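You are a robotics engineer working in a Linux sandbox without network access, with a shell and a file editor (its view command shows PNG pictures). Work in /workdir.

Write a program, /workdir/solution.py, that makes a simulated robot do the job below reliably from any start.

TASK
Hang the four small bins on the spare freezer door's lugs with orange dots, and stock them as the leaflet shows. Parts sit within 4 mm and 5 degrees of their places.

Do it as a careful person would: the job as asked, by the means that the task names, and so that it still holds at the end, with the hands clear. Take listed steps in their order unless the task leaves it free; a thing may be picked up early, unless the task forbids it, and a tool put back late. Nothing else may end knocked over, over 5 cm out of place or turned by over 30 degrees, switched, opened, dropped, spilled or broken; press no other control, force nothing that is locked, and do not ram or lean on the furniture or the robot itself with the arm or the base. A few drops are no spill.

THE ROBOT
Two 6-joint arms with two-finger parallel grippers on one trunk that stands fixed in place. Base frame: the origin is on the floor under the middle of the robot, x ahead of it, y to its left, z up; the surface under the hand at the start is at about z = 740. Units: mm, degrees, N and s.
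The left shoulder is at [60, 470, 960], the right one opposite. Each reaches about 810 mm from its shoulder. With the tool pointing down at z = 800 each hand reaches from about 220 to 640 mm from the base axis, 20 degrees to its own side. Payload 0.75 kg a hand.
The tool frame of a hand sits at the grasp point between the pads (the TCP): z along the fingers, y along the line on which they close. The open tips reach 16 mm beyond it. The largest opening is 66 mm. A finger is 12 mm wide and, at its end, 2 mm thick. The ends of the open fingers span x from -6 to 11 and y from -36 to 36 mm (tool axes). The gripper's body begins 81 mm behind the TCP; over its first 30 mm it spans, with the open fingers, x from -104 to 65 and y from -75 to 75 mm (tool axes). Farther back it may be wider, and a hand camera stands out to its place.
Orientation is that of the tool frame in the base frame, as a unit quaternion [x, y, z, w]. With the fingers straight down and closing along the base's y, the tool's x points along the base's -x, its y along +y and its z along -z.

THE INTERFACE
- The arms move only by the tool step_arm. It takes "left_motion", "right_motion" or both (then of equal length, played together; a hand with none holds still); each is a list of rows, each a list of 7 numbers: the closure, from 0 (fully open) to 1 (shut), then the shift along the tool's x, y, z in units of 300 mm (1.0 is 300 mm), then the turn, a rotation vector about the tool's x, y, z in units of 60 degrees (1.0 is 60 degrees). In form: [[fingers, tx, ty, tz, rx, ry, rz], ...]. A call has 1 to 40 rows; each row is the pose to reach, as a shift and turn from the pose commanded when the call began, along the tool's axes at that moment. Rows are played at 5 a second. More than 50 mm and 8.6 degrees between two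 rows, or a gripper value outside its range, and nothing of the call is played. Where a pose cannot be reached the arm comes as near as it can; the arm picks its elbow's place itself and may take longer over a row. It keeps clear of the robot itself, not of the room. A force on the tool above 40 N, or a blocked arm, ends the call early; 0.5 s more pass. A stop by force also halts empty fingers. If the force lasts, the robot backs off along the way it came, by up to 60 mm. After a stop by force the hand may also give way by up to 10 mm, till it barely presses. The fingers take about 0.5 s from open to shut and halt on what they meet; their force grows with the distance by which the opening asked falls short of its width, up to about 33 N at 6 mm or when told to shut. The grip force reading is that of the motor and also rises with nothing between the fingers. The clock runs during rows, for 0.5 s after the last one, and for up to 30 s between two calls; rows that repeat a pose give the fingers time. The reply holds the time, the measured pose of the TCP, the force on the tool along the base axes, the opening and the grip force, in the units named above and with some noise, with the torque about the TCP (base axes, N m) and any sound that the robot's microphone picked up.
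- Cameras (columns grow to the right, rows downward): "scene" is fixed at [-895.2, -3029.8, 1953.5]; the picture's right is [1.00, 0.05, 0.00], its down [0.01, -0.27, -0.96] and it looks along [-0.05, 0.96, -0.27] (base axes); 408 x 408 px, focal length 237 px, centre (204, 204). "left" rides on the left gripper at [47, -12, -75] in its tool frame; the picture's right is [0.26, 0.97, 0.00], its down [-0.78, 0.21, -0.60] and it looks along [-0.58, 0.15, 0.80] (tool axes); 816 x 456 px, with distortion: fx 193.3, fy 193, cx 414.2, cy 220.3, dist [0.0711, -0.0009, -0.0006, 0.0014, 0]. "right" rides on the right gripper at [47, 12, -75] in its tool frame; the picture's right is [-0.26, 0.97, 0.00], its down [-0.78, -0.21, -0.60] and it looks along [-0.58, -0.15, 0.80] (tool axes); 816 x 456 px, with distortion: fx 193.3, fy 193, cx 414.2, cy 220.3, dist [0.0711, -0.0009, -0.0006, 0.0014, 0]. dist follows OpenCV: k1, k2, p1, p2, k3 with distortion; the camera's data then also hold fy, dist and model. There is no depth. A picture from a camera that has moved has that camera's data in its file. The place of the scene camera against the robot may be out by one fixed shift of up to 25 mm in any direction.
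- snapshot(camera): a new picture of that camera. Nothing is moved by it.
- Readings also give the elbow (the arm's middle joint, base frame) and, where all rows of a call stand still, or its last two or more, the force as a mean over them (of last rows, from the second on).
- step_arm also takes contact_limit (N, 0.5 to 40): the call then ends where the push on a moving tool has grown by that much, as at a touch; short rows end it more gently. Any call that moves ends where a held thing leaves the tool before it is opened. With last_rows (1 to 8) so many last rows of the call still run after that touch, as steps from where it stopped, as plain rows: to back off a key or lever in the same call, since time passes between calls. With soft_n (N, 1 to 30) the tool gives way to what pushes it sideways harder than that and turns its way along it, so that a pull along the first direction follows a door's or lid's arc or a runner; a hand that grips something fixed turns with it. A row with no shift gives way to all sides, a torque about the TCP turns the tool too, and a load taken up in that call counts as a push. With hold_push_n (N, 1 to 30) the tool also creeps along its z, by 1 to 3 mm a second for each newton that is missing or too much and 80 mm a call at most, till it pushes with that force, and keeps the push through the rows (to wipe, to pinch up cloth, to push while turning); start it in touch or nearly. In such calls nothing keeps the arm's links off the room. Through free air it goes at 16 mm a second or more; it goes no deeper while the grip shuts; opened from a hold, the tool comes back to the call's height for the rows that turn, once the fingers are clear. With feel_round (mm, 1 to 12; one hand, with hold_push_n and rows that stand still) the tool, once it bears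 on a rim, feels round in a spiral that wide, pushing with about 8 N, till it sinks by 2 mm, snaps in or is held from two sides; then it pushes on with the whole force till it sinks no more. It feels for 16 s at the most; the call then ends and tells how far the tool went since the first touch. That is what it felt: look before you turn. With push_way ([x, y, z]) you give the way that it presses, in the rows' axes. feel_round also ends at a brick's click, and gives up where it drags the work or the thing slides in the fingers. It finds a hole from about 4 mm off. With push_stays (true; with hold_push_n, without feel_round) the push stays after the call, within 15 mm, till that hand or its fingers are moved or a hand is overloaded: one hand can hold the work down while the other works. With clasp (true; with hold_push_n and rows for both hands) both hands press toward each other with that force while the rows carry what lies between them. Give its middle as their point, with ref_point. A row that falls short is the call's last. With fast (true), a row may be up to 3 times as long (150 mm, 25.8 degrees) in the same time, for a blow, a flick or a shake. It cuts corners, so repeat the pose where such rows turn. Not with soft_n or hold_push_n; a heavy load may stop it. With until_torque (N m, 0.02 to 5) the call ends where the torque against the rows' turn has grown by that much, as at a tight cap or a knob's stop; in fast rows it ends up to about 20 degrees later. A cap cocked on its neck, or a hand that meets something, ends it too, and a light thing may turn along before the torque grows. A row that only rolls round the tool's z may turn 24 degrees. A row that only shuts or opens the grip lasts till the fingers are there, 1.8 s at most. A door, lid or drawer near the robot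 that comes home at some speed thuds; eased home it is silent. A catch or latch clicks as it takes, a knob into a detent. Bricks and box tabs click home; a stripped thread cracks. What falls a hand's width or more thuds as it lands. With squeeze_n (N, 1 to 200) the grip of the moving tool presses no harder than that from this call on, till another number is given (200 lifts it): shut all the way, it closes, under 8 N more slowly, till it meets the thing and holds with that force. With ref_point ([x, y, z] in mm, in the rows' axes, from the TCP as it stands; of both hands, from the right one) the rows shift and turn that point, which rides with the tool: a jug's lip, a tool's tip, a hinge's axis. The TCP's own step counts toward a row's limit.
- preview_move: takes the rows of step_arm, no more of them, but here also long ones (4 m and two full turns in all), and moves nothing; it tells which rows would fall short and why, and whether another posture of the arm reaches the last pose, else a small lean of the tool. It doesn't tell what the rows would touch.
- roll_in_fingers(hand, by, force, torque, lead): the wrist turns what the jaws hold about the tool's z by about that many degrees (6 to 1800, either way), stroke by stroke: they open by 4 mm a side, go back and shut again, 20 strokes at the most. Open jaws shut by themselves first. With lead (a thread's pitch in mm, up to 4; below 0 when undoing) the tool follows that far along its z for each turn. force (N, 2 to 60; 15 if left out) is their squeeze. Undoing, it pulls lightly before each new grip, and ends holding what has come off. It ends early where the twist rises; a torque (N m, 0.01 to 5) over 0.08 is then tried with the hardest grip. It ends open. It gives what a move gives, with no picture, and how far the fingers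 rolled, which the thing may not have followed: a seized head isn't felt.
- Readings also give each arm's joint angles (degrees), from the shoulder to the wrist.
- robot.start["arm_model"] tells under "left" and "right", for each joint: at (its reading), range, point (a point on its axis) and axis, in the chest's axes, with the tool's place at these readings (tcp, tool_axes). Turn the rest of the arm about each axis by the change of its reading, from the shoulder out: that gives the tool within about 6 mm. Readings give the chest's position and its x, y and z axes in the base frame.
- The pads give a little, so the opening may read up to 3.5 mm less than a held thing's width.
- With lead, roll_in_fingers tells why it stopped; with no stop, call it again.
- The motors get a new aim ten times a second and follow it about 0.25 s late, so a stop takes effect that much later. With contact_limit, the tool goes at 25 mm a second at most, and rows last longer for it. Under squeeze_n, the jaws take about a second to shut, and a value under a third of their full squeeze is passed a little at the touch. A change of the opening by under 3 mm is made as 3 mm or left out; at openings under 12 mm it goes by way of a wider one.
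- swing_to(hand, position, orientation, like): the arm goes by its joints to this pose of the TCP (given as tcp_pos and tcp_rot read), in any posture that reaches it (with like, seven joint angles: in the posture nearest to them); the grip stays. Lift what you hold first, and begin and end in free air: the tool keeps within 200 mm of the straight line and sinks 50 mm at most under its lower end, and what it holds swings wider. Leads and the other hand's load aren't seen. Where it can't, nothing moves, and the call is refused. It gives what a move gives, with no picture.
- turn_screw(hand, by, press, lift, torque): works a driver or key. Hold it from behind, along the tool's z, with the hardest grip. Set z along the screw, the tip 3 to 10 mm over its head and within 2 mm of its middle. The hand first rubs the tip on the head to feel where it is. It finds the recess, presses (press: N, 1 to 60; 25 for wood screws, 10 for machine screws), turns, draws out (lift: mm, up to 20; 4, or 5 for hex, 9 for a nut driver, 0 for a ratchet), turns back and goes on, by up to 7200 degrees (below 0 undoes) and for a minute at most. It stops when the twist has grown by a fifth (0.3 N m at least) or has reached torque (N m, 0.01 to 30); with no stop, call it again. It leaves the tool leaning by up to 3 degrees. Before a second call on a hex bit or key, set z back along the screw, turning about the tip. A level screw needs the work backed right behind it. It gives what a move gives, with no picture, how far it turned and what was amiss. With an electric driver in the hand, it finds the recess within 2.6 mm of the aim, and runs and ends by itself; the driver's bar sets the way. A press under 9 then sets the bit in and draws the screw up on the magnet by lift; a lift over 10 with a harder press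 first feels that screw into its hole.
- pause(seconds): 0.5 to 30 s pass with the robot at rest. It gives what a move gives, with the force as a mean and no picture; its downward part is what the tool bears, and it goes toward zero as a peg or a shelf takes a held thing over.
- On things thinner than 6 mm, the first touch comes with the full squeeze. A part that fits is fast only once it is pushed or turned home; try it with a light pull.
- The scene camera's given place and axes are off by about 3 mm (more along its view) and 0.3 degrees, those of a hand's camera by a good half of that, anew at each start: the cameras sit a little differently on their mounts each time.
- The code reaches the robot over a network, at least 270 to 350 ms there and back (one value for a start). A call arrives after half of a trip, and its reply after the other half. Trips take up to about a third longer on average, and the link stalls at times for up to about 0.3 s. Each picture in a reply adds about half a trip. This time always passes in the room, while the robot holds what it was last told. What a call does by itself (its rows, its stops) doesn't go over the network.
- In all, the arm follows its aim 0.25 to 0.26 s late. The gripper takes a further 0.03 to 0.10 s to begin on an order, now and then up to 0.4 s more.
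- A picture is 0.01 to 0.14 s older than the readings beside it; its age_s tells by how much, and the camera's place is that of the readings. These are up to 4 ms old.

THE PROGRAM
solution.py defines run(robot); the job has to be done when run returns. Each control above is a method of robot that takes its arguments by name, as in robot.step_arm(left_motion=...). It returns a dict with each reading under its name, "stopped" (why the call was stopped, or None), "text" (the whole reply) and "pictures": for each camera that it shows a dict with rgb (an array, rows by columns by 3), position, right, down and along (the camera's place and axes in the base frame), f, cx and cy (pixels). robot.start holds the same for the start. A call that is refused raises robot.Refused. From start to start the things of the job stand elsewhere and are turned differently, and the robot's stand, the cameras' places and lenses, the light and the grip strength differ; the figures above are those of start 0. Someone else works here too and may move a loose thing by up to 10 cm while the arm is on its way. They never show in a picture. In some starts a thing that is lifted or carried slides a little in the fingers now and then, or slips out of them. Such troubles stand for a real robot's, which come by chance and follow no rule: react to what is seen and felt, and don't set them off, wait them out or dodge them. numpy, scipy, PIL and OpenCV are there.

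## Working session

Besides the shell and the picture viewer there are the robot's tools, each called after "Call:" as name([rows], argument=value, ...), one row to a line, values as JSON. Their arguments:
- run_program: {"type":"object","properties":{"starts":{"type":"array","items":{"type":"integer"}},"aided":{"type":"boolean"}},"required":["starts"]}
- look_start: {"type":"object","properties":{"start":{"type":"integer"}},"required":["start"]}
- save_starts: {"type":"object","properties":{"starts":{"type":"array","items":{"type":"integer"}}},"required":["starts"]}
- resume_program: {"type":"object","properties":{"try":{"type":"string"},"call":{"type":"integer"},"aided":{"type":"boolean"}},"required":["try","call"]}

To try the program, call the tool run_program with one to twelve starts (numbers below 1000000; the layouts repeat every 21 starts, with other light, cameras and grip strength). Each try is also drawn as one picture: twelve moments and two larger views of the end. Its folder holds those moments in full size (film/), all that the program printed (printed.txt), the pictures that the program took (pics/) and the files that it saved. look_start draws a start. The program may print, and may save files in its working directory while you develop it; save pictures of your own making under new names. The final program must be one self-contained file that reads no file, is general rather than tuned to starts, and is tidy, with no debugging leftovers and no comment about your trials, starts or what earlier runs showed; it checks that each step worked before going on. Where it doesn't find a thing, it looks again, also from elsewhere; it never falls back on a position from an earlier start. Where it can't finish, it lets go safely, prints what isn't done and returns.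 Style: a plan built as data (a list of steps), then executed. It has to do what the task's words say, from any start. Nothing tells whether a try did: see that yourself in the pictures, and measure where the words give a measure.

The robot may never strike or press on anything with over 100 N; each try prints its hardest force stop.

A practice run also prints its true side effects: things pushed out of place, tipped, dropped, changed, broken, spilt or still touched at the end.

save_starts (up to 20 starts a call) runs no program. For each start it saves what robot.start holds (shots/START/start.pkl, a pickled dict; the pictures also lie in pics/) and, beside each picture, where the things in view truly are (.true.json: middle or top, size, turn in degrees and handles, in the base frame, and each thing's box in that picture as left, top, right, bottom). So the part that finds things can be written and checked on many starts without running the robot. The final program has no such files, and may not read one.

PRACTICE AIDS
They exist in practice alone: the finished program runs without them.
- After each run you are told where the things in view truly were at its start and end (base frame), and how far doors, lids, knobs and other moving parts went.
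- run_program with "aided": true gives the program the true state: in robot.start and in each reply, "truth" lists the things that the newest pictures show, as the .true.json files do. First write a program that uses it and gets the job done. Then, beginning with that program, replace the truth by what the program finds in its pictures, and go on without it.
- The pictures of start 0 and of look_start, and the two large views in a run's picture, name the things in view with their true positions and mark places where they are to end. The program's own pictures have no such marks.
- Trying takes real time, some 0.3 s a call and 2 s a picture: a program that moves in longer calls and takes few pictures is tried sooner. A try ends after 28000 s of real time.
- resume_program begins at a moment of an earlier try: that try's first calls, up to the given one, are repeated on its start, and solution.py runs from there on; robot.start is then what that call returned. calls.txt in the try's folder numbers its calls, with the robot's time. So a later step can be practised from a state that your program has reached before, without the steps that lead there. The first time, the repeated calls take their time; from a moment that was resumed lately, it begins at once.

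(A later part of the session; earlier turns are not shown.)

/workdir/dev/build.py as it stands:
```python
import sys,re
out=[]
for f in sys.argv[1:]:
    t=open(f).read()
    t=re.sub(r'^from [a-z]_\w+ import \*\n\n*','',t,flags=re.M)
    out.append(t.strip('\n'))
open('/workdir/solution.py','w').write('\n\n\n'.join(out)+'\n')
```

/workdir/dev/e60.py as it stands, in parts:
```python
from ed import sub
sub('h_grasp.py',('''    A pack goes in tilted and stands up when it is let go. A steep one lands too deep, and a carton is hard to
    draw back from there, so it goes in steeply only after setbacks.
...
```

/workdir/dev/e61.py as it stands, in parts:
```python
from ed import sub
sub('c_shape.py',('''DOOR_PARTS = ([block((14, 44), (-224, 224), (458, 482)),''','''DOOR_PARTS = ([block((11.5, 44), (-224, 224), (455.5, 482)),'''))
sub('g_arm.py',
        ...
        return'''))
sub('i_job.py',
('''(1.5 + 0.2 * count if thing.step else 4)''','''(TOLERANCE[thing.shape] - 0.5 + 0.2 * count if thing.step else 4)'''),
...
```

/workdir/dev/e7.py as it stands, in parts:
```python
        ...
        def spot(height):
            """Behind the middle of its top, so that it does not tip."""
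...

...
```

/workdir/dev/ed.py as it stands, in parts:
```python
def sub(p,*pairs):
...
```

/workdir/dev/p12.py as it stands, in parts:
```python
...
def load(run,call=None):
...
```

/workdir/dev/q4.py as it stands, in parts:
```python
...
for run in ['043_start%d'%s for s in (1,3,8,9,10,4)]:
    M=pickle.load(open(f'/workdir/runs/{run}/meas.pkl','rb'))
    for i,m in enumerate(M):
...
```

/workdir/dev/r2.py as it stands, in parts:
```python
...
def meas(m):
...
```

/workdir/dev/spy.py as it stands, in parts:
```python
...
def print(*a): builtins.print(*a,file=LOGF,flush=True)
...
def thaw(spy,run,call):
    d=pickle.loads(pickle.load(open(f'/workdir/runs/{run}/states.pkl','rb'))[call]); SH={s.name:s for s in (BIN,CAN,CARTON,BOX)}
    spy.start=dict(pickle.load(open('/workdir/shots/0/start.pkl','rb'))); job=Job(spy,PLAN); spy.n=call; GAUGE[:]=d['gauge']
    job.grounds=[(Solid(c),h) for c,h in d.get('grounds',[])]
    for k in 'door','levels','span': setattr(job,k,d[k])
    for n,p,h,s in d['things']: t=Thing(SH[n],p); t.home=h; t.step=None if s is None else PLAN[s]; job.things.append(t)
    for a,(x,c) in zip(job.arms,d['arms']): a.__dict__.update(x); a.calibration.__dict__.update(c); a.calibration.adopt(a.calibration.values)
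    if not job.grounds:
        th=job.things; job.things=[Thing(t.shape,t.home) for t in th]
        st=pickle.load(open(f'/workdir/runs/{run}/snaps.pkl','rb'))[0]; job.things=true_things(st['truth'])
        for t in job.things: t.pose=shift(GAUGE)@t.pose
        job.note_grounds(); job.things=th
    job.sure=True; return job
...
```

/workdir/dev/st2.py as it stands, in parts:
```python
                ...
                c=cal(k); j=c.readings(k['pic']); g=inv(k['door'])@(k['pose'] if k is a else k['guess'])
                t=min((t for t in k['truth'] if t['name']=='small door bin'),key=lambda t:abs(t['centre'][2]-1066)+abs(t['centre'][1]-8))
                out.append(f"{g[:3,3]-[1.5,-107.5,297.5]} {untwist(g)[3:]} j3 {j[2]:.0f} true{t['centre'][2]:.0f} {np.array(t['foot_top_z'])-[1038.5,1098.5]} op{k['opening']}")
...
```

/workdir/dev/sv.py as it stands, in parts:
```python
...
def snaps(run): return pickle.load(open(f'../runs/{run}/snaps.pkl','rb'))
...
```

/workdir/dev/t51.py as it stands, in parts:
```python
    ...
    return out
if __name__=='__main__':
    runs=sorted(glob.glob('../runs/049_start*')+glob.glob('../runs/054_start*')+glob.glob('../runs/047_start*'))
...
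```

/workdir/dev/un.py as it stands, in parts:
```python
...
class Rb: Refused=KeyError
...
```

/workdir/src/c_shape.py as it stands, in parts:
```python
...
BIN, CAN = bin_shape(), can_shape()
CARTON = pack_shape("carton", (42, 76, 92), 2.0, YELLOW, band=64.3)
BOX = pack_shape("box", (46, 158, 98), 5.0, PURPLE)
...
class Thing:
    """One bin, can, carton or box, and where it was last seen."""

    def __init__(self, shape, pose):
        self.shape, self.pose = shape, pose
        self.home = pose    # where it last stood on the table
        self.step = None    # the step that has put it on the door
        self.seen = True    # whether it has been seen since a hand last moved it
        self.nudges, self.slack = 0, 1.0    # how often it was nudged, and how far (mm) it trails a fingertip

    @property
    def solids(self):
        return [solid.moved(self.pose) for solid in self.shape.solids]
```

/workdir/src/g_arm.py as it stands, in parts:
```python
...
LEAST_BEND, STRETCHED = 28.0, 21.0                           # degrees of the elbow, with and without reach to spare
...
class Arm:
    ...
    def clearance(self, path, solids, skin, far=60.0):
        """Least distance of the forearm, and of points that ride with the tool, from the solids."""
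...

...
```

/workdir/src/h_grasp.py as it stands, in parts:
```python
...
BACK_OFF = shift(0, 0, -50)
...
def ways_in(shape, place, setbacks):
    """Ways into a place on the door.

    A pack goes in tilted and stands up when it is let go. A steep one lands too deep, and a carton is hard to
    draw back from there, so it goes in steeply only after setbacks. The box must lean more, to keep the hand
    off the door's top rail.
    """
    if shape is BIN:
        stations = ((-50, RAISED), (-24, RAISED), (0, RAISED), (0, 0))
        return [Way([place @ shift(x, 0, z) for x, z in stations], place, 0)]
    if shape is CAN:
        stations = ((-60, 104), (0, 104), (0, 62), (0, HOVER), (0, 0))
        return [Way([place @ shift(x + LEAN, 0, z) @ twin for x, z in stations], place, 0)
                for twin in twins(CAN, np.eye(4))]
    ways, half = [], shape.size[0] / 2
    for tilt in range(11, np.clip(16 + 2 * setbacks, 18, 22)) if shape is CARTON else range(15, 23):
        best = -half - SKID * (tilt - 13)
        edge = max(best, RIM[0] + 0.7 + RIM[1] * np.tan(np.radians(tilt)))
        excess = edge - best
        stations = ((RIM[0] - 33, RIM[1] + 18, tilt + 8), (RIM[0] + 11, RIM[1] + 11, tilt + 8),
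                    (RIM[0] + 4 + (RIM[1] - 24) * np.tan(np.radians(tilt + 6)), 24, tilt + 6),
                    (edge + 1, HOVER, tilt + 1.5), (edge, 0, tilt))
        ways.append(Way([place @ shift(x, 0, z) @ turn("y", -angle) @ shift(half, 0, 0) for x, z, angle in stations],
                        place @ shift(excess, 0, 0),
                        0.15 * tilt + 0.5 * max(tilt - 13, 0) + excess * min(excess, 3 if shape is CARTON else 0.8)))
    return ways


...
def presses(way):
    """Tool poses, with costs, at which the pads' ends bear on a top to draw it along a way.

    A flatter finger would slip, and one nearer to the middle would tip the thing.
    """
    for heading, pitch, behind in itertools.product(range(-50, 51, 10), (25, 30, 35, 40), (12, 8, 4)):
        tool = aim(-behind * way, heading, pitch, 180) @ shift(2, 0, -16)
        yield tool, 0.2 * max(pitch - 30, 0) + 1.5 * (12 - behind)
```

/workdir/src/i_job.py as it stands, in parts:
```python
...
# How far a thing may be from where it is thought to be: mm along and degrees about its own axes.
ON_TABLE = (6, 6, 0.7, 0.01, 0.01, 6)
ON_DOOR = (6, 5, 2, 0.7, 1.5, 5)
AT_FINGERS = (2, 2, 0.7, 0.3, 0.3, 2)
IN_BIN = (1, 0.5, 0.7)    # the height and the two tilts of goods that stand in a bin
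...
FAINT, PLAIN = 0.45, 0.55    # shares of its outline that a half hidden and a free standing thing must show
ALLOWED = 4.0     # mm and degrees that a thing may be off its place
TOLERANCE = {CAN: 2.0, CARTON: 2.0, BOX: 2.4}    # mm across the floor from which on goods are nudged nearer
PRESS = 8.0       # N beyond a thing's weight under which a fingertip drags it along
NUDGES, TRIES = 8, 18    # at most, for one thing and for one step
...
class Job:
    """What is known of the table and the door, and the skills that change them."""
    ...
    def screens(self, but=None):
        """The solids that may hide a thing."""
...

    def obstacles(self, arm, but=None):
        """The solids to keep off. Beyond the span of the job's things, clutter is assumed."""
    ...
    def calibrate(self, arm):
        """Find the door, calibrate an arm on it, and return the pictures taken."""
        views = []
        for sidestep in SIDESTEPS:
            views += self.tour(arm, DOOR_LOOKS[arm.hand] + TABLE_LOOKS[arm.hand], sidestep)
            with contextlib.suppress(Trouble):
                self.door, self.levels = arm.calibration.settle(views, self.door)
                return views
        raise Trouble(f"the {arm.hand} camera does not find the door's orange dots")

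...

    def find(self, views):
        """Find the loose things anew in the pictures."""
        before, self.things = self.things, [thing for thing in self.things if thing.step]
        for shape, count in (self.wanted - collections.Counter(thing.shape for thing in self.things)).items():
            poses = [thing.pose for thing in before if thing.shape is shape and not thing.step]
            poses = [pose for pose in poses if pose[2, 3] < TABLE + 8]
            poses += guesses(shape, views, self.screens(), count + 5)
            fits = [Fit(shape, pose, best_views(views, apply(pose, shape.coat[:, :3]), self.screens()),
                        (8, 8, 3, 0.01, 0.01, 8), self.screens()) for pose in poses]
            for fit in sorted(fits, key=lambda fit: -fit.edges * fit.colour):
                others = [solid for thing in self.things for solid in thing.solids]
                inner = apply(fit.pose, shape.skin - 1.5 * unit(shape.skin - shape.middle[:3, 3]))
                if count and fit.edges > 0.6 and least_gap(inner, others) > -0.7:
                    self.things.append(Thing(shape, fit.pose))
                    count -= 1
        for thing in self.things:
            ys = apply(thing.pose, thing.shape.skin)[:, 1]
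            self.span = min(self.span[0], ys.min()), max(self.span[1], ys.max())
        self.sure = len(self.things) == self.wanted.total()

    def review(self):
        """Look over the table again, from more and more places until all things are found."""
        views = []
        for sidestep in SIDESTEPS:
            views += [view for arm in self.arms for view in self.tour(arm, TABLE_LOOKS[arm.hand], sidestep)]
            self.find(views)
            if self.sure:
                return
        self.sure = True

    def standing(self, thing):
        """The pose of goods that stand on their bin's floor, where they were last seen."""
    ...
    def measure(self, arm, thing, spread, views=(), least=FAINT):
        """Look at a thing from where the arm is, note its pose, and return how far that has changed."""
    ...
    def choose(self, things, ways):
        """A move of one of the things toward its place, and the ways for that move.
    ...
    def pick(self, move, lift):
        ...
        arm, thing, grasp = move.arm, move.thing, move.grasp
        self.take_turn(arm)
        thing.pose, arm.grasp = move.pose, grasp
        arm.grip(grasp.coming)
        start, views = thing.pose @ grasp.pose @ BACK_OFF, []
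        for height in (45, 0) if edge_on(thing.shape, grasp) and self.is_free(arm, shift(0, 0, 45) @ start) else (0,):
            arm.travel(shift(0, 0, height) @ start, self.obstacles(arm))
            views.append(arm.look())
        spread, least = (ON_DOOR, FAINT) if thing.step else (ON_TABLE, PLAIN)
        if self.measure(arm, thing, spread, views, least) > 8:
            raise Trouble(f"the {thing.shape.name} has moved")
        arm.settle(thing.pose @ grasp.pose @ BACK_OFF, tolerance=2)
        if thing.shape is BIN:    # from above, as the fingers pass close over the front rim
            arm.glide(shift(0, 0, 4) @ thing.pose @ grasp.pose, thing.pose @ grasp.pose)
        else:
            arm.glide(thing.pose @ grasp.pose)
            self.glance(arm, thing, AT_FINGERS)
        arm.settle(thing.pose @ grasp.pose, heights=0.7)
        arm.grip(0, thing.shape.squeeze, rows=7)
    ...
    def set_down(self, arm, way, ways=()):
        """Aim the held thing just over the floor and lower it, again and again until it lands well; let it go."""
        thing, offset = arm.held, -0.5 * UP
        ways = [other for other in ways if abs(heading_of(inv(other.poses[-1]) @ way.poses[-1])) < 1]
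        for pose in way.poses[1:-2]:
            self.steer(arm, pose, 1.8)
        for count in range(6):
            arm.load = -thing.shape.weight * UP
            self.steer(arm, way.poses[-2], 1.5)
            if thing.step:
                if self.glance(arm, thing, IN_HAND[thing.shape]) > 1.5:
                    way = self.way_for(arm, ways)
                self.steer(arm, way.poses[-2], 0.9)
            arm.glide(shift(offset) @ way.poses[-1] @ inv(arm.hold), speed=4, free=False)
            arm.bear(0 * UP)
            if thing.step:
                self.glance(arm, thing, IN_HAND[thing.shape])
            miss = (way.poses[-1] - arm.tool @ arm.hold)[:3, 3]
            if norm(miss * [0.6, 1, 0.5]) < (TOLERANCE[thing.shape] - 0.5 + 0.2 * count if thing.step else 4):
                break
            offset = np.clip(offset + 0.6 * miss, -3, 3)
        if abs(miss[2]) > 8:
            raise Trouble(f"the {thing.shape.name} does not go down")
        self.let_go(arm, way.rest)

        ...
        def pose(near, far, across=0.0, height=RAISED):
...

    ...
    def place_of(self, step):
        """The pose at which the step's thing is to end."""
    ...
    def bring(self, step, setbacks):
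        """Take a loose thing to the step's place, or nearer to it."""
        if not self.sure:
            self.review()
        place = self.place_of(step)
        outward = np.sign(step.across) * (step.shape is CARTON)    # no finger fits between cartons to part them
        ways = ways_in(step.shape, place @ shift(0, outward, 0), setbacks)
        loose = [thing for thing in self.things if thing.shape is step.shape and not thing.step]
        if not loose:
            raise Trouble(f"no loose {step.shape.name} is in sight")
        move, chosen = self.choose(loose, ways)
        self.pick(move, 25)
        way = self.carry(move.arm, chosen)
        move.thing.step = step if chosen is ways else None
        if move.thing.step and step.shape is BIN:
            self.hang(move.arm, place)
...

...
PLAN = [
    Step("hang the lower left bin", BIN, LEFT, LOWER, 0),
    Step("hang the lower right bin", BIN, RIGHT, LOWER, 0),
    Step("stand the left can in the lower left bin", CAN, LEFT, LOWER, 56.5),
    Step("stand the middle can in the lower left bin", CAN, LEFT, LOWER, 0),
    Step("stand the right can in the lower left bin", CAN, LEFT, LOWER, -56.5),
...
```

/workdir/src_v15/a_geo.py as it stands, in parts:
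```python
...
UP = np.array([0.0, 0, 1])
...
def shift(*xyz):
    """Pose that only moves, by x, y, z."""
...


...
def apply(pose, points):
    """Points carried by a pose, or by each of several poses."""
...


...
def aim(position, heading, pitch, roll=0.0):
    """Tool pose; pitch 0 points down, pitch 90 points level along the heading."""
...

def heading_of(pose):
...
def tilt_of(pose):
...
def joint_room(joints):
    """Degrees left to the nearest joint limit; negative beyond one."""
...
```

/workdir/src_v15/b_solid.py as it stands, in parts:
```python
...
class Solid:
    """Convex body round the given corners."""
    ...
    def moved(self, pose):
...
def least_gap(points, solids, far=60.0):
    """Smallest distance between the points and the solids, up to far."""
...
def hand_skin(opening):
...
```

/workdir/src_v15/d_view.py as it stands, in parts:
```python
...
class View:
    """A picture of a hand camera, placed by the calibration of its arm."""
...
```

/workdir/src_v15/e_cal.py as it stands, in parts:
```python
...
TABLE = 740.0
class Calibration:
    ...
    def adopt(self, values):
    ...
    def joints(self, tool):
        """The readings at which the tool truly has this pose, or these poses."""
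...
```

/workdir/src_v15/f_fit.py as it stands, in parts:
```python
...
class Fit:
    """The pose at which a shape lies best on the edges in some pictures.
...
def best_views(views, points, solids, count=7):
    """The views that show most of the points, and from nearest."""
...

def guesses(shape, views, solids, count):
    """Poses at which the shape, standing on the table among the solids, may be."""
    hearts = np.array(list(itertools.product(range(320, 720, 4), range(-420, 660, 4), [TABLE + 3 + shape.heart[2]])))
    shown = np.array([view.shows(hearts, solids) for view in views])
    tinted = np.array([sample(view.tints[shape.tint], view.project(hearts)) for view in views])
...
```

```bash
cd /workdir; cat > dev/t61.py <<'E'
from un import *
door,levels,span,things,cal=pickle.load(open('t59.pkl','rb')); SH={s.name:s for s in (BIN,CAN,CARTON,BOX)}
r=Rb(); r.start=pickle.load(open('/workdir/shots/59/start.pkl','rb')); job=Job(r,PLAN); job.door,job.levels,job.span=door,levels,span
for a,c in zip(job.arms,cal): a.calibration.adopt(c)
job.things=[]
for s,p,k in things:
    if k is not None: t=Thing(SH[s],p); t.step=PLAN[k]; job.things.append(t)
box=Thing(BOX,job.place_of(PLAN[-1])); box.step=PLAN[-1]; job.things.append(box); way=np.array([-1.,0,0]); arm=job.arms[0]
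for dx in 4,7,10,12,14.5:
    box.pose=job.place_of(PLAN[-1])@shift(dx,0,0); spot=shift(apply(box.pose,BOX.size*UP)-UP); solids=job.obstacles(arm,box)
    for behind in 12,8,4,0:
      out=[]
      for pitch in 25,30,35,40,45:
        best=(-99,0,0,0)
        for heading in range(-50,51,10):
            t=spot@aim(-behind*way,heading,pitch,180)@shift(2,0,-16)
            run=np.array([t,shift(7*way)@t,shift(7*UP)@t,shift(7*UP)@t@BACK_OFF]); p=arm.calibration.joints(run); lim=np.fmin(joint_room(p),p[:,2]-STRETCHED).min()
            if lim>=0: best=max(best,(round(arm.clearance(p,solids,hand_skin(0),20),1),heading,round(lim),round(least_gap(apply(run[-1],hand_skin(66)),job.obstacles(arm)),1)))
        out.append(f'p{pitch}:'+'/'.join(str(x) for x in best))
      print(dx,behind,*out)
E
cd dev; python3 t61.py
```

```text
4 12 p25:-99/0/0/0 p30:-99/0/0/0 p35:-3.9/0/14/15.2 p40:2.7/0/18/28.0 p45:8.0/0/23/40.7
4 8 p25:-99/0/0/0 p30:-99/0/0/0 p35:-2.3/0/15/19.2 p40:6.7/0/19/32.0 p45:9.3/0/24/41.4
4 4 p25:-99/0/0/0 p30:-6.4/-10/2/8.0 p35:0.5/0/16/23.2 p40:7.4/0/19/36.0 p45:13.3/0/24/41.4
4 0 p25:-99/0/0/0 p30:-5.8/-10/2/8.1 p35:4.5/0/16/27.2 p40:7.9/0/20/40.0 p45:17.3/0/25/41.4
7 12 p25:-99/0/0/0 p30:-99/0/0/0 p35:-6.1/0/12/12.2 p40:-0.3/0/18/25.0 p45:8.0/0/23/37.7
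7 8 p25:-99/0/0/0 p30:-99/0/0/0 p35:-2.9/0/14/16.2 p40:3.7/0/19/29.0 p45:8.0/0/23/41.4
7 4 p25:-99/0/0/0 p30:-9.4/-10/1/8.0 p35:-1.3/0/15/20.2 p40:7.4/0/19/33.0 p45:10.3/0/24/41.4
7 0 p25:-99/0/0/0 p30:-5.8/-10/2/8.0 p35:1.5/0/16/24.2 p40:7.4/0/20/37.0 p45:14.3/0/24/41.4
10 12 p25:-99/0/0/0 p30:-99/0/0/0 p35:-6.1/0/9/9.2 p40:-2.0/0/18/22.0 p45:6.7/0/22/34.7
10 8 p25:-99/0/0/0 p30:-99/0/0/0 p35:-5.9/0/12/13.2 p40:0.7/0/18/26.0 p45:8.0/0/23/38.7
10 4 p25:-99/0/0/0 p30:-99/0/0/0 p35:-2.6/0/15/17.2 p40:4.7/0/19/30.0 p45:8.0/10/29/35.0
10 0 p25:-99/0/0/0 p30:-8.4/-10/2/8.0 p35:-0.9/0/15/21.2 p40:7.4/0/19/34.0 p45:11.3/0/24/41.4
12 12 p25:-99/0/0/0 p30:-99/0/0/0 p35:-7.1/0/8/7.2 p40:-2.2/10/13/13.6 p45:4.7/0/22/32.7
12 8 p25:-99/0/0/0 p30:-99/0/0/0 p35:-6.1/0/11/11.2 p40:-0.6/0/18/24.0 p45:8.0/0/22/36.7
12 4 p25:-99/0/0/0 p30:-99/0/0/0 p35:-3.9/0/14/15.2 p40:2.7/0/18/28.0 p45:8.0/0/23/40.7
12 0 p25:-99/0/0/0 p30:-99/0/0/0 p35:-2.3/0/15/19.2 p40:6.7/0/19/32.0 p45:9.3/0/24/41.4
14.5 12 p25:-99/0/0/0 p30:-99/0/0/0 p35:-9.6/0/5/6.8 p40:-2.2/10/11/11.1 p45:2.2/0/22/30.2
14.5 8 p25:-99/0/0/0 p30:-99/0/0/0 p35:-6.1/0/9/8.7 p40:-2.2/10/14/15.1 p45:6.2/0/22/34.2
14.5 4 p25:-99/0/0/0 p30:-99/0/0/0 p35:-6.1/0/12/12.7 p40:0.2/0/18/25.5 p45:8.0/0/23/38.2
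14.5 0 p25:-99/0/0/0 p30:-99/0/0/0 p35:-2.6/0/15/16.7 p40:4.2/0/19/29.5 p45:8.0/10/29/34.5
```

```bash
cd /workdir/dev; cat > e62.py <<'E'
from ed import sub
sub('h_grasp.py',('else range(15, 23):','else range(14, 21):'),
('(25, 30, 35, 40), (12, 8, 4)):','(25, 30, 35, 40), (12, 8, 4, 0)):'))
sub('f_fit.py',('''def guesses(shape, views, solids, count):
    """Poses at which the shape, standing on the table among the solids, may be."""
    hearts = np.array(list(itertools.product(range(320, 720, 4), range(-420, 660, 4), [TABLE + 3 + shape.heart[2]])))
''','''def guesses(shape, views, solids, count, height):
    """Poses at which the shape, standing so high among the solids, may be."""
    hearts = np.array(list(itertools.product(range(320, 720, 4), range(-420, 660, 4), [height + shape.heart[2]])))
'''))
sub('i_job.py',
('''ON_TABLE = (6, 6, 0.7, 0.01, 0.01, 6)
''','''ON_TABLE = (6, 6, 0.7, 0.01, 0.01, 6)
STANDING, FALLEN = (8, 8, 3, 0.01, 0.01, 8), (8, 8, 8, 7, 7, 8)    # from a first guess
'''),
('''TOLERANCE = {CAN: 2.0, CARTON: 2.0, BOX: 2.4}    # mm across the floor from which on goods are nudged nearer
''','''LANDING = {CAN: 1.5, CARTON: 1.5, BOX: 3.0}      # mm from their aim within which goods are let go
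TOLERANCE = {CAN: 2.0, CARTON: 2.0, BOX: 2.4}    # mm across the floor from which on they are nudged nearer
'''),
('''(TOLERANCE[thing.shape] - 0.5 + 0.2 * count if thing.step else 4)''','''(LANDING[thing.shape] + 0.2 * count if thing.step else 4)'''),
('''    def find(self, views):
        """Find the loose things anew in the pictures."""
        before, self.things = self.things, [thing for thing in self.things if thing.step]
        for shape, count in (self.wanted - collections.Counter(thing.shape for thing in self.things)).items():
            poses = [thing.pose for thing in before if thing.shape is shape and not thing.step]
            poses = [pose for pose in poses if pose[2, 3] < TABLE + 8]
            poses += guesses(shape, views, self.screens(), count + 5)
            fits = [Fit(shape, pose, best_views(views, apply(pose, shape.coat[:, :3]), self.screens()),
                        (8, 8, 3, 0.01, 0.01, 8), self.screens()) for pose in poses]
''','''    def find(self, views):
        """Find the loose things anew in the pictures."""
        before = [thing for thing in self.things if not thing.step and thing.stands]
        self.things = [thing for thing in self.things if thing.step]
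        self.search(views, [3], STANDING, before)

    def search(self, views, heights, spread, before=()):
        """Look for the things that are missing at these heights over the table, and where they were before."""
        for shape, count in (self.wanted - collections.Counter(thing.shape for thing in self.things)).items():
            poses = [thing.pose for thing in before if thing.shape is shape]
            for height in heights:
                poses += guesses(shape, views, self.screens(), self.wanted[shape] + 5, TABLE + height)
            fits = [Fit(shape, pose, best_views(views, apply(pose, shape.coat[:, :3]), self.screens()),
                        spread, self.screens()) for pose in poses]
'''),
('''        """Look over the table again, from more and more places until all things are found."""
''','''        """Look over the table again, from more and more places until all things are found.

        What is missing even then may have fallen on a tray's rim or on another thing.
        """
'''),
('''                return
        self.sure = True
''','''                return
        self.search(views, [8, 25, 45, 63], FALLEN)
        self.sure = True
'''),
('''        spread, least = (ON_DOOR, FAINT) if thing.step else (ON_TABLE, PLAIN)
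        if self.measure(arm, thing, spread, views, least) > 8:
''','''        if self.measure(arm, thing, ON_TABLE if thing.stands else ON_DOOR, views, FAINT if thing.step else PLAIN) > 8:
'''),
('''        move, chosen = self.choose(loose, ways)
''','''        top = max(thing.pose[2, 3] for thing in loose)    # one may lie on another
        move, chosen = self.choose([thing for thing in loose if thing.pose[2, 3] > top - 15], ways)
'''))
sub('c_shape.py',('''    @property
    def solids(self):
        return [solid.moved(self.pose) for solid in self.shape.solids]
''','''    @property
    def solids(self):
        return [solid.moved(self.pose) for solid in self.shape.solids]

    @property
    def stands(self):
        """Whether it stands upright on the table or a tray."""
        return self.pose[2, 3] < TABLE + 8 and tilt_of(self.pose) < 1.5
'''))
E
python3 e62.py; grep -n "TABLE =" ../src/*.py; grep -n "def tilt_of" -A4 ../src/a_geo.py; cat > t62.py <<'E'
from un import *
import time
def load(run):
    st,S=pickle.load(open(f'/workdir/runs/{run}/snaps.pkl','rb')); M=pickle.load(open(f'/workdir/runs/{run}/meas.pkl','rb'))
    un=lambda p: dict(p,rgb=cv2.imdecode(p['rgb'],1))
    r=Rb(); r.start=dict(st,pictures={h:un(p) for h,p in st['pictures'].items()}); job=Job(r,PLAN)
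    d=pickle.loads(list(pickle.load(open(f'/workdir/runs/{run}/states.pkl','rb')).values())[0])
    for a,(x,c) in zip(job.arms,d['arms']): a.calibration.__dict__.update(c); a.calibration.adopt(a.calibration.values)
    job.door,job.levels,job.span=d['door'],d['levels'],d['span']; job.grounds=[(Solid(c),h) for c,h in d['grounds']]
    return job,S,un,d['gauge']
if __name__=='__main__':
  run,a,b=sys.argv[1],int(sys.argv[2]),int(sys.argv[3]); job,S,un,gauge=load(run)
  S=[s for s in S if a<=s['n']<=b][:21]; print([s['n'] for s in S])
  views=[View(un(s['pic']),job.arms[s['hand']=='right'].calibration,0.) for s in S]
  print('truth',sorted({(tuple(x['centre']),x['yaw'],x['tilt']) for s in S for x in s['truth'] if x['name']=='small door bin'}))
  job.things=[]; t=time.time(); job.find(views); n=len(job.things); print(n,time.time()-t)
  f0=Fit.__init__; F=[]
  def fi(s,*a,**k): f0(s,*a,**k); F.append((s,a[1]))
  Fit.__init__=fi
  t=time.time(); job.search(views,[8,25,45,63],FALLEN); print(len(job.things),time.time()-t)
  for f,g in sorted(F,key=lambda f:-f[0].edges*f[0].colour)[:16]: print(f'  e{f.edges:.2f} c{f.colour:.2f} n{f.seen:.0f}',apply(f.pose,(0,0,30))-gauge,f'{heading_of(f.pose):.0f} tilt{tilt_of(f.pose):.0f}','from',g[:3,3])
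  for th in job.things[n:]: print('NEW',th.shape.name,apply(th.pose,th.shape.middle[:3,3])-gauge,heading_of(th.pose),tilt_of(th.pose))
E
(python3 t62.py 057_start32 72 121 > o1.txt 2>&1 & python3 t62.py 057_start43 72 121 > o2.txt 2>&1 & python3 t62.py 057_start32 203 252 > o3.txt 2>&1 & python3 t62.py 057_start32 280 329 > o4.txt 2>&1 & wait); cat o1.txt o2.txt o3.txt o4.txt
```

```text
../src/e_cal.py:8:TABLE = 740.0
../src/i_job.py:24:ON_TABLE = (6, 6, 0.7, 0.01, 0.01, 6)
83:def tilt_of(pose):
84-    return np.degrees(np.arccos(np.clip(pose[2, 2], -1, 1)))
85-
86-
87-# -------------------------------------------------------------- kinematics
[74, 76, 78, 81, 83, 85, 87, 90, 92, 94, 97, 99, 101, 103, 106, 108, 110, 113, 115, 117, 119]
truth [((397.0, 451.0, 774.0), -90.0, 0), ((482.0, 180.0, 834.0), -105.0, 0), ((503.0, 239.0, 774.0), -90.0, 0), ((503.0, 451.0, 774.0), -90.0, 0)]
9 33.36415123939514
10 41.850610971450806
  e0.86 c0.95 n1050 [503.3 451.  774.5] -0 tilt0 from [498.8 448.  748. ]
  e0.85 c0.90 n1086 [397.7 450.8 775. ] -0 tilt1 from [386.8 432.  765. ]
  e0.85 c0.90 n1086 [397.7 450.8 775. ] -0 tilt1 from [394.8 448.  748. ]
  e0.85 c0.90 n1086 [397.8 450.8 775. ] -0 tilt1 from [386.8 460.  765. ]
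  e0.85 c0.82 n1035 [482.  179.8 834.4] -15 tilt0 from [492.9 160.  785. ]
  e0.86 c0.81 n1080 [482.  179.8 834.5] -15 tilt0 from [500.9 192.  785. ]
  e0.85 c0.81 n1080 [482.  179.8 834.5] -15 tilt0 from [482.  175.9 803. ]
  e0.85 c0.81 n1080 [482.  179.8 834.5] -15 tilt0 from [488.9 200.  803. ]
  e0.81 c0.69 n1085 [503.3 239.3 774.7] 0 tilt0 from [490.8 248.  765. ]
  e0.80 c0.69 n1082 [503.4 239.3 774.5] 0 tilt0 from [498.8 236.  748. ]
  e0.65 c0.66 n1010 [425.5 451.3 774.7] -180 tilt1 from [425.2 448.  748. ]
  e0.57 c0.60 n1036 [480.9 174.  833.4] -13 tilt2 from [474.  143.9 803. ]
  e0.53 c0.61 n972 [316.3 443.4 780.6] 180 tilt8 from [309.2 436.  765. ]
  e0.53 c0.59 n942 [324.4 440.5 768.7] 180 tilt10 from [317.2 436.  748. ]
  e0.53 c0.58 n924 [323.7 461.  768.7] 180 tilt9 from [317.2 464.  748. ]
  e0.53 c0.52 n1032 [419.5 430.8 786.8] -177 tilt16 from [421.2 416.  748. ]
NEW bin [482.  179.8 834.4] -14.676305817032592 0.23202421191440784
[74, 76, 78, 81, 83, 85, 87, 90, 92, 94, 97, 99, 101, 103, 106, 108, 110, 113, 115, 117, 119]
truth [((397.0, 451.0, 774.0), -90.0, 0), ((398.0, 206.0, 779.0), -89.0, 4), ((503.0, 239.0, 774.0), -90.0, 0), ((503.0, 451.0, 774.0), -90.0, 0)]
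9 38.711758613586426
10 34.667643547058105
  e0.85 c0.80 n1034 [504.1 450.9 774.2] -0 tilt0 from [498.8 460.  748. ]
  e0.83 c0.77 n1088 [397.5 450.7 775. ] -0 tilt1 from [394.8 456.  748. ]
  e0.84 c0.77 n1088 [397.5 450.7 775. ] -0 tilt1 from [386.8 476.  765. ]
  e0.83 c0.77 n1088 [397.5 450.7 775. ] -0 tilt1 from [386.8 440.  765. ]
  e0.88 c0.57 n1094 [504.  239.1 774.8] 0 tilt1 from [498.8 248.  748. ]
  e0.85 c0.54 n1164 [399.  206.1 780. ] 2 tilt4 from [398.8 216.  748. ]
  e0.87 c0.51 n1065 [504.  239.1 774.4] 0 tilt0 from [482.8 244.  765. ]
  e0.64 c0.59 n1106 [425.8 451.2 774.7] -180 tilt1 from [421.2 452.  748. ]
  e0.63 c0.58 n1106 [426.  451.4 774.4] -180 tilt1 from [421.2 480.  748. ]
  e0.52 c0.52 n954 [322.3 439.  771.4] -180 tilt6 from [317.2 448.  748. ]
  e0.50 c0.53 n934 [321.6 459.3 772.3] 179 tilt7 from [317.2 476.  748. ]
  e0.47 c0.51 n945 [313.2 444.9 786.7] 176 tilt12 from [309.2 452.  765. ]
  e0.46 c0.44 n994 [313.4 425.5 788. ] 179 tilt16 from [309.2 420.  765. ]
  e0.48 c0.41 n1039 [503.6 420.6 776. ] 4 tilt5 from [498.8 432.  748. ]
  e0.48 c0.41 n1030 [493.1 423.5 786.8] 6 tilt7 from [482.8 428.  765. ]
  e0.40 c0.36 n1154 [398.3 387.7 776. ] 0 tilt2 from [386.8 384.  765. ]
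NEW bin [399.  206.1 780. ] 1.5223909940780773 3.825692075585308
[205, 207, 209, 212, 214, 216, 218, 221, 223, 225, 228, 230, 232, 234, 237, 239, 241, 244, 246, 248, 250]
truth [((393.0, 174.0, 793.0), -84.0, 80), ((399.0, 449.0, 774.0), -89.0, 0), ((505.0, 451.0, 774.0), -89.0, 0), ((560.0, 141.0, 784.0), -67.0, 0)]
8 41.6480917930603
9 34.09879016876221
  e0.86 c0.94 n1042 [505.4 450.6 774.6] 1 tilt0 from [502.8 448.  748. ]
  e0.86 c0.92 n1051 [399.6 449.  774.7] 1 tilt1 from [398.8 444.  748. ]
  e0.85 c0.89 n1089 [399.6 449.  775. ] 1 tilt1 from [386.8 436.  765. ]
  e0.85 c0.89 n1089 [399.6 449.  775. ] 1 tilt1 from [390.8 464.  765. ]
  e0.85 c0.89 n1089 [399.6 449.  775. ] 1 tilt1 from [378.8 444.  785. ]
  e0.85 c0.78 n949 [560.  141.9 785.4] 23 tilt0 from [563.4 139.8 748. ]
  e0.65 c0.65 n1009 [427.5 450.1 775. ] -179 tilt1 from [425.2 448.  748. ]
  e0.62 c0.55 n1035 [498.1 457.1 767.3] 2 tilt13 from [502.8 480.  748. ]
  e0.53 c0.58 n1104 [504.7 440.  779.3] 1 tilt3 from [490.8 416.  765. ]
  e0.52 c0.59 n966 [325.7 439.  771.2] -179 tilt8 from [321.2 436.  748. ]
  e0.47 c0.64 n1059 [397.  435.8 783. ] 1 tilt2 from [382.8 408.  785. ]
  e0.56 c0.52 n1085 [433.1 460.  768.3] -180 tilt11 from [425.2 480.  748. ]
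  e0.54 c0.53 n1021 [421.1 432.  789.3] -178 tilt19 from [409.2 408.  765. ]
  e0.49 c0.57 n941 [325.4 459.4 769.7] 179 tilt11 from [321.2 464.  748. ]
  e0.47 c0.58 n981 [314.8 441.4 788. ] 178 tilt15 from [309.2 436.  765. ]
  e0.49 c0.48 n961 [321.  420.1 776.5] -178 tilt3 from [321.2 408.  748. ]
NEW bin [560.  141.9 785.4] 22.659078351150214 0.21600095756114693
[282, 284, 286, 289, 291, 293, 295, 298, 300, 302, 305, 307, 309, 311, 314, 316, 318, 321, 323, 325, 327]
truth [((394.0, 174.0, 793.0), -84.0, 80), ((400.0, 449.0, 774.0), -89.0, 0), ((491.0, 254.0, 774.0), -79.0, 0), ((584.0, 142.0, 782.0), -115.0, 9)]
8 35.928669452667236
9 36.3092622756958
  e0.92 c0.88 n1066 [491.5 253.8 774.9] 11 tilt0 from [474.  252.1 765. ]
  e0.92 c0.88 n1066 [491.5 253.8 774.9] 11 tilt0 from [490.  252.1 748. ]
  e0.85 c0.92 n1054 [399.9 448.6 775. ] 1 tilt1 from [398.8 444.  748. ]
  e0.85 c0.89 n1089 [400.  448.7 775.3] 1 tilt1 from [398.8 476.  748. ]
  e0.85 c0.89 n1089 [400.  448.6 775.3] 1 tilt1 from [386.8 436.  765. ]
  e0.83 c0.71 n850 [583.1 142.3 783.4] -26 tilt9 from [568.9 108.  765. ]
  e0.83 c0.71 n850 [583.2 142.4 783.4] -26 tilt9 from [579.4 136.2 765. ]
  e0.66 c0.76 n1050 [493.2 253.3 780.3] 10 tilt7 from [462.  240.1 785. ]
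  e0.54 c0.60 n954 [327.9 442.1 767.9] -179 tilt13 from [321.2 440.  748. ]
  e0.48 c0.59 n978 [315.8 440.8 787.5] 178 tilt14 from [309.2 436.  765. ]
  e0.53 c0.52 n1102 [416.1 253.  770.7] -170 tilt8 from [410.  239.9 748. ]
  e0.51 c0.53 n914 [325.8 423.3 770.7] -179 tilt8 from [321.2 412.  748. ]
  e0.45 c0.57 n925 [324.9 459.3 772.4] 179 tilt10 from [321.2 468.  748. ]
  e0.52 c0.48 n1119 [406.2 268.3 780.6] -170 tilt8 from [406.  267.9 748. ]
  e0.53 c0.45 n1128 [405.1 257.2 788.7] -170 tilt18 from [398.  243.9 765. ]
  e0.46 c0.48 n1071 [404.5 415.5 786.7] 1 tilt14 from [390.8 404.  765. ]
NEW bin [583.1 142.3 783.4] -25.77880430271049 9.389317377433548
```

```bash
cd /workdir/dev; cat mk.sh; ./mk.sh; wc -l /workdir/solution.py; awk 'length>120' /workdir/solution.py | wc -l; ls /workdir/src /workdir
```

```text
#!/bin/bash
cd /workdir/src; python3 ../dev/build.py $(ls [a-y]_*.py) $(for f in "$@"; do echo ../dev/$f; done); python3 -c "import ast;ast.parse(open('/workdir/solution.py').read())"
1881 /workdir/solution.py
0
/workdir:
dev
pics
runs
shots
sol_final_v1.py
sol_final_v2.py
solution.py
src
src_v10
src_v11
src_v12
src_v13
src_v14
src_v15
src_v6
src_v7
src_v8
src_v9
start0

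/workdir/src:
a_geo.py
b_solid.py
c_shape.py
d_view.py
e_cal.py
f_fit.py
g_arm.py
h_grasp.py
i_job.py
```

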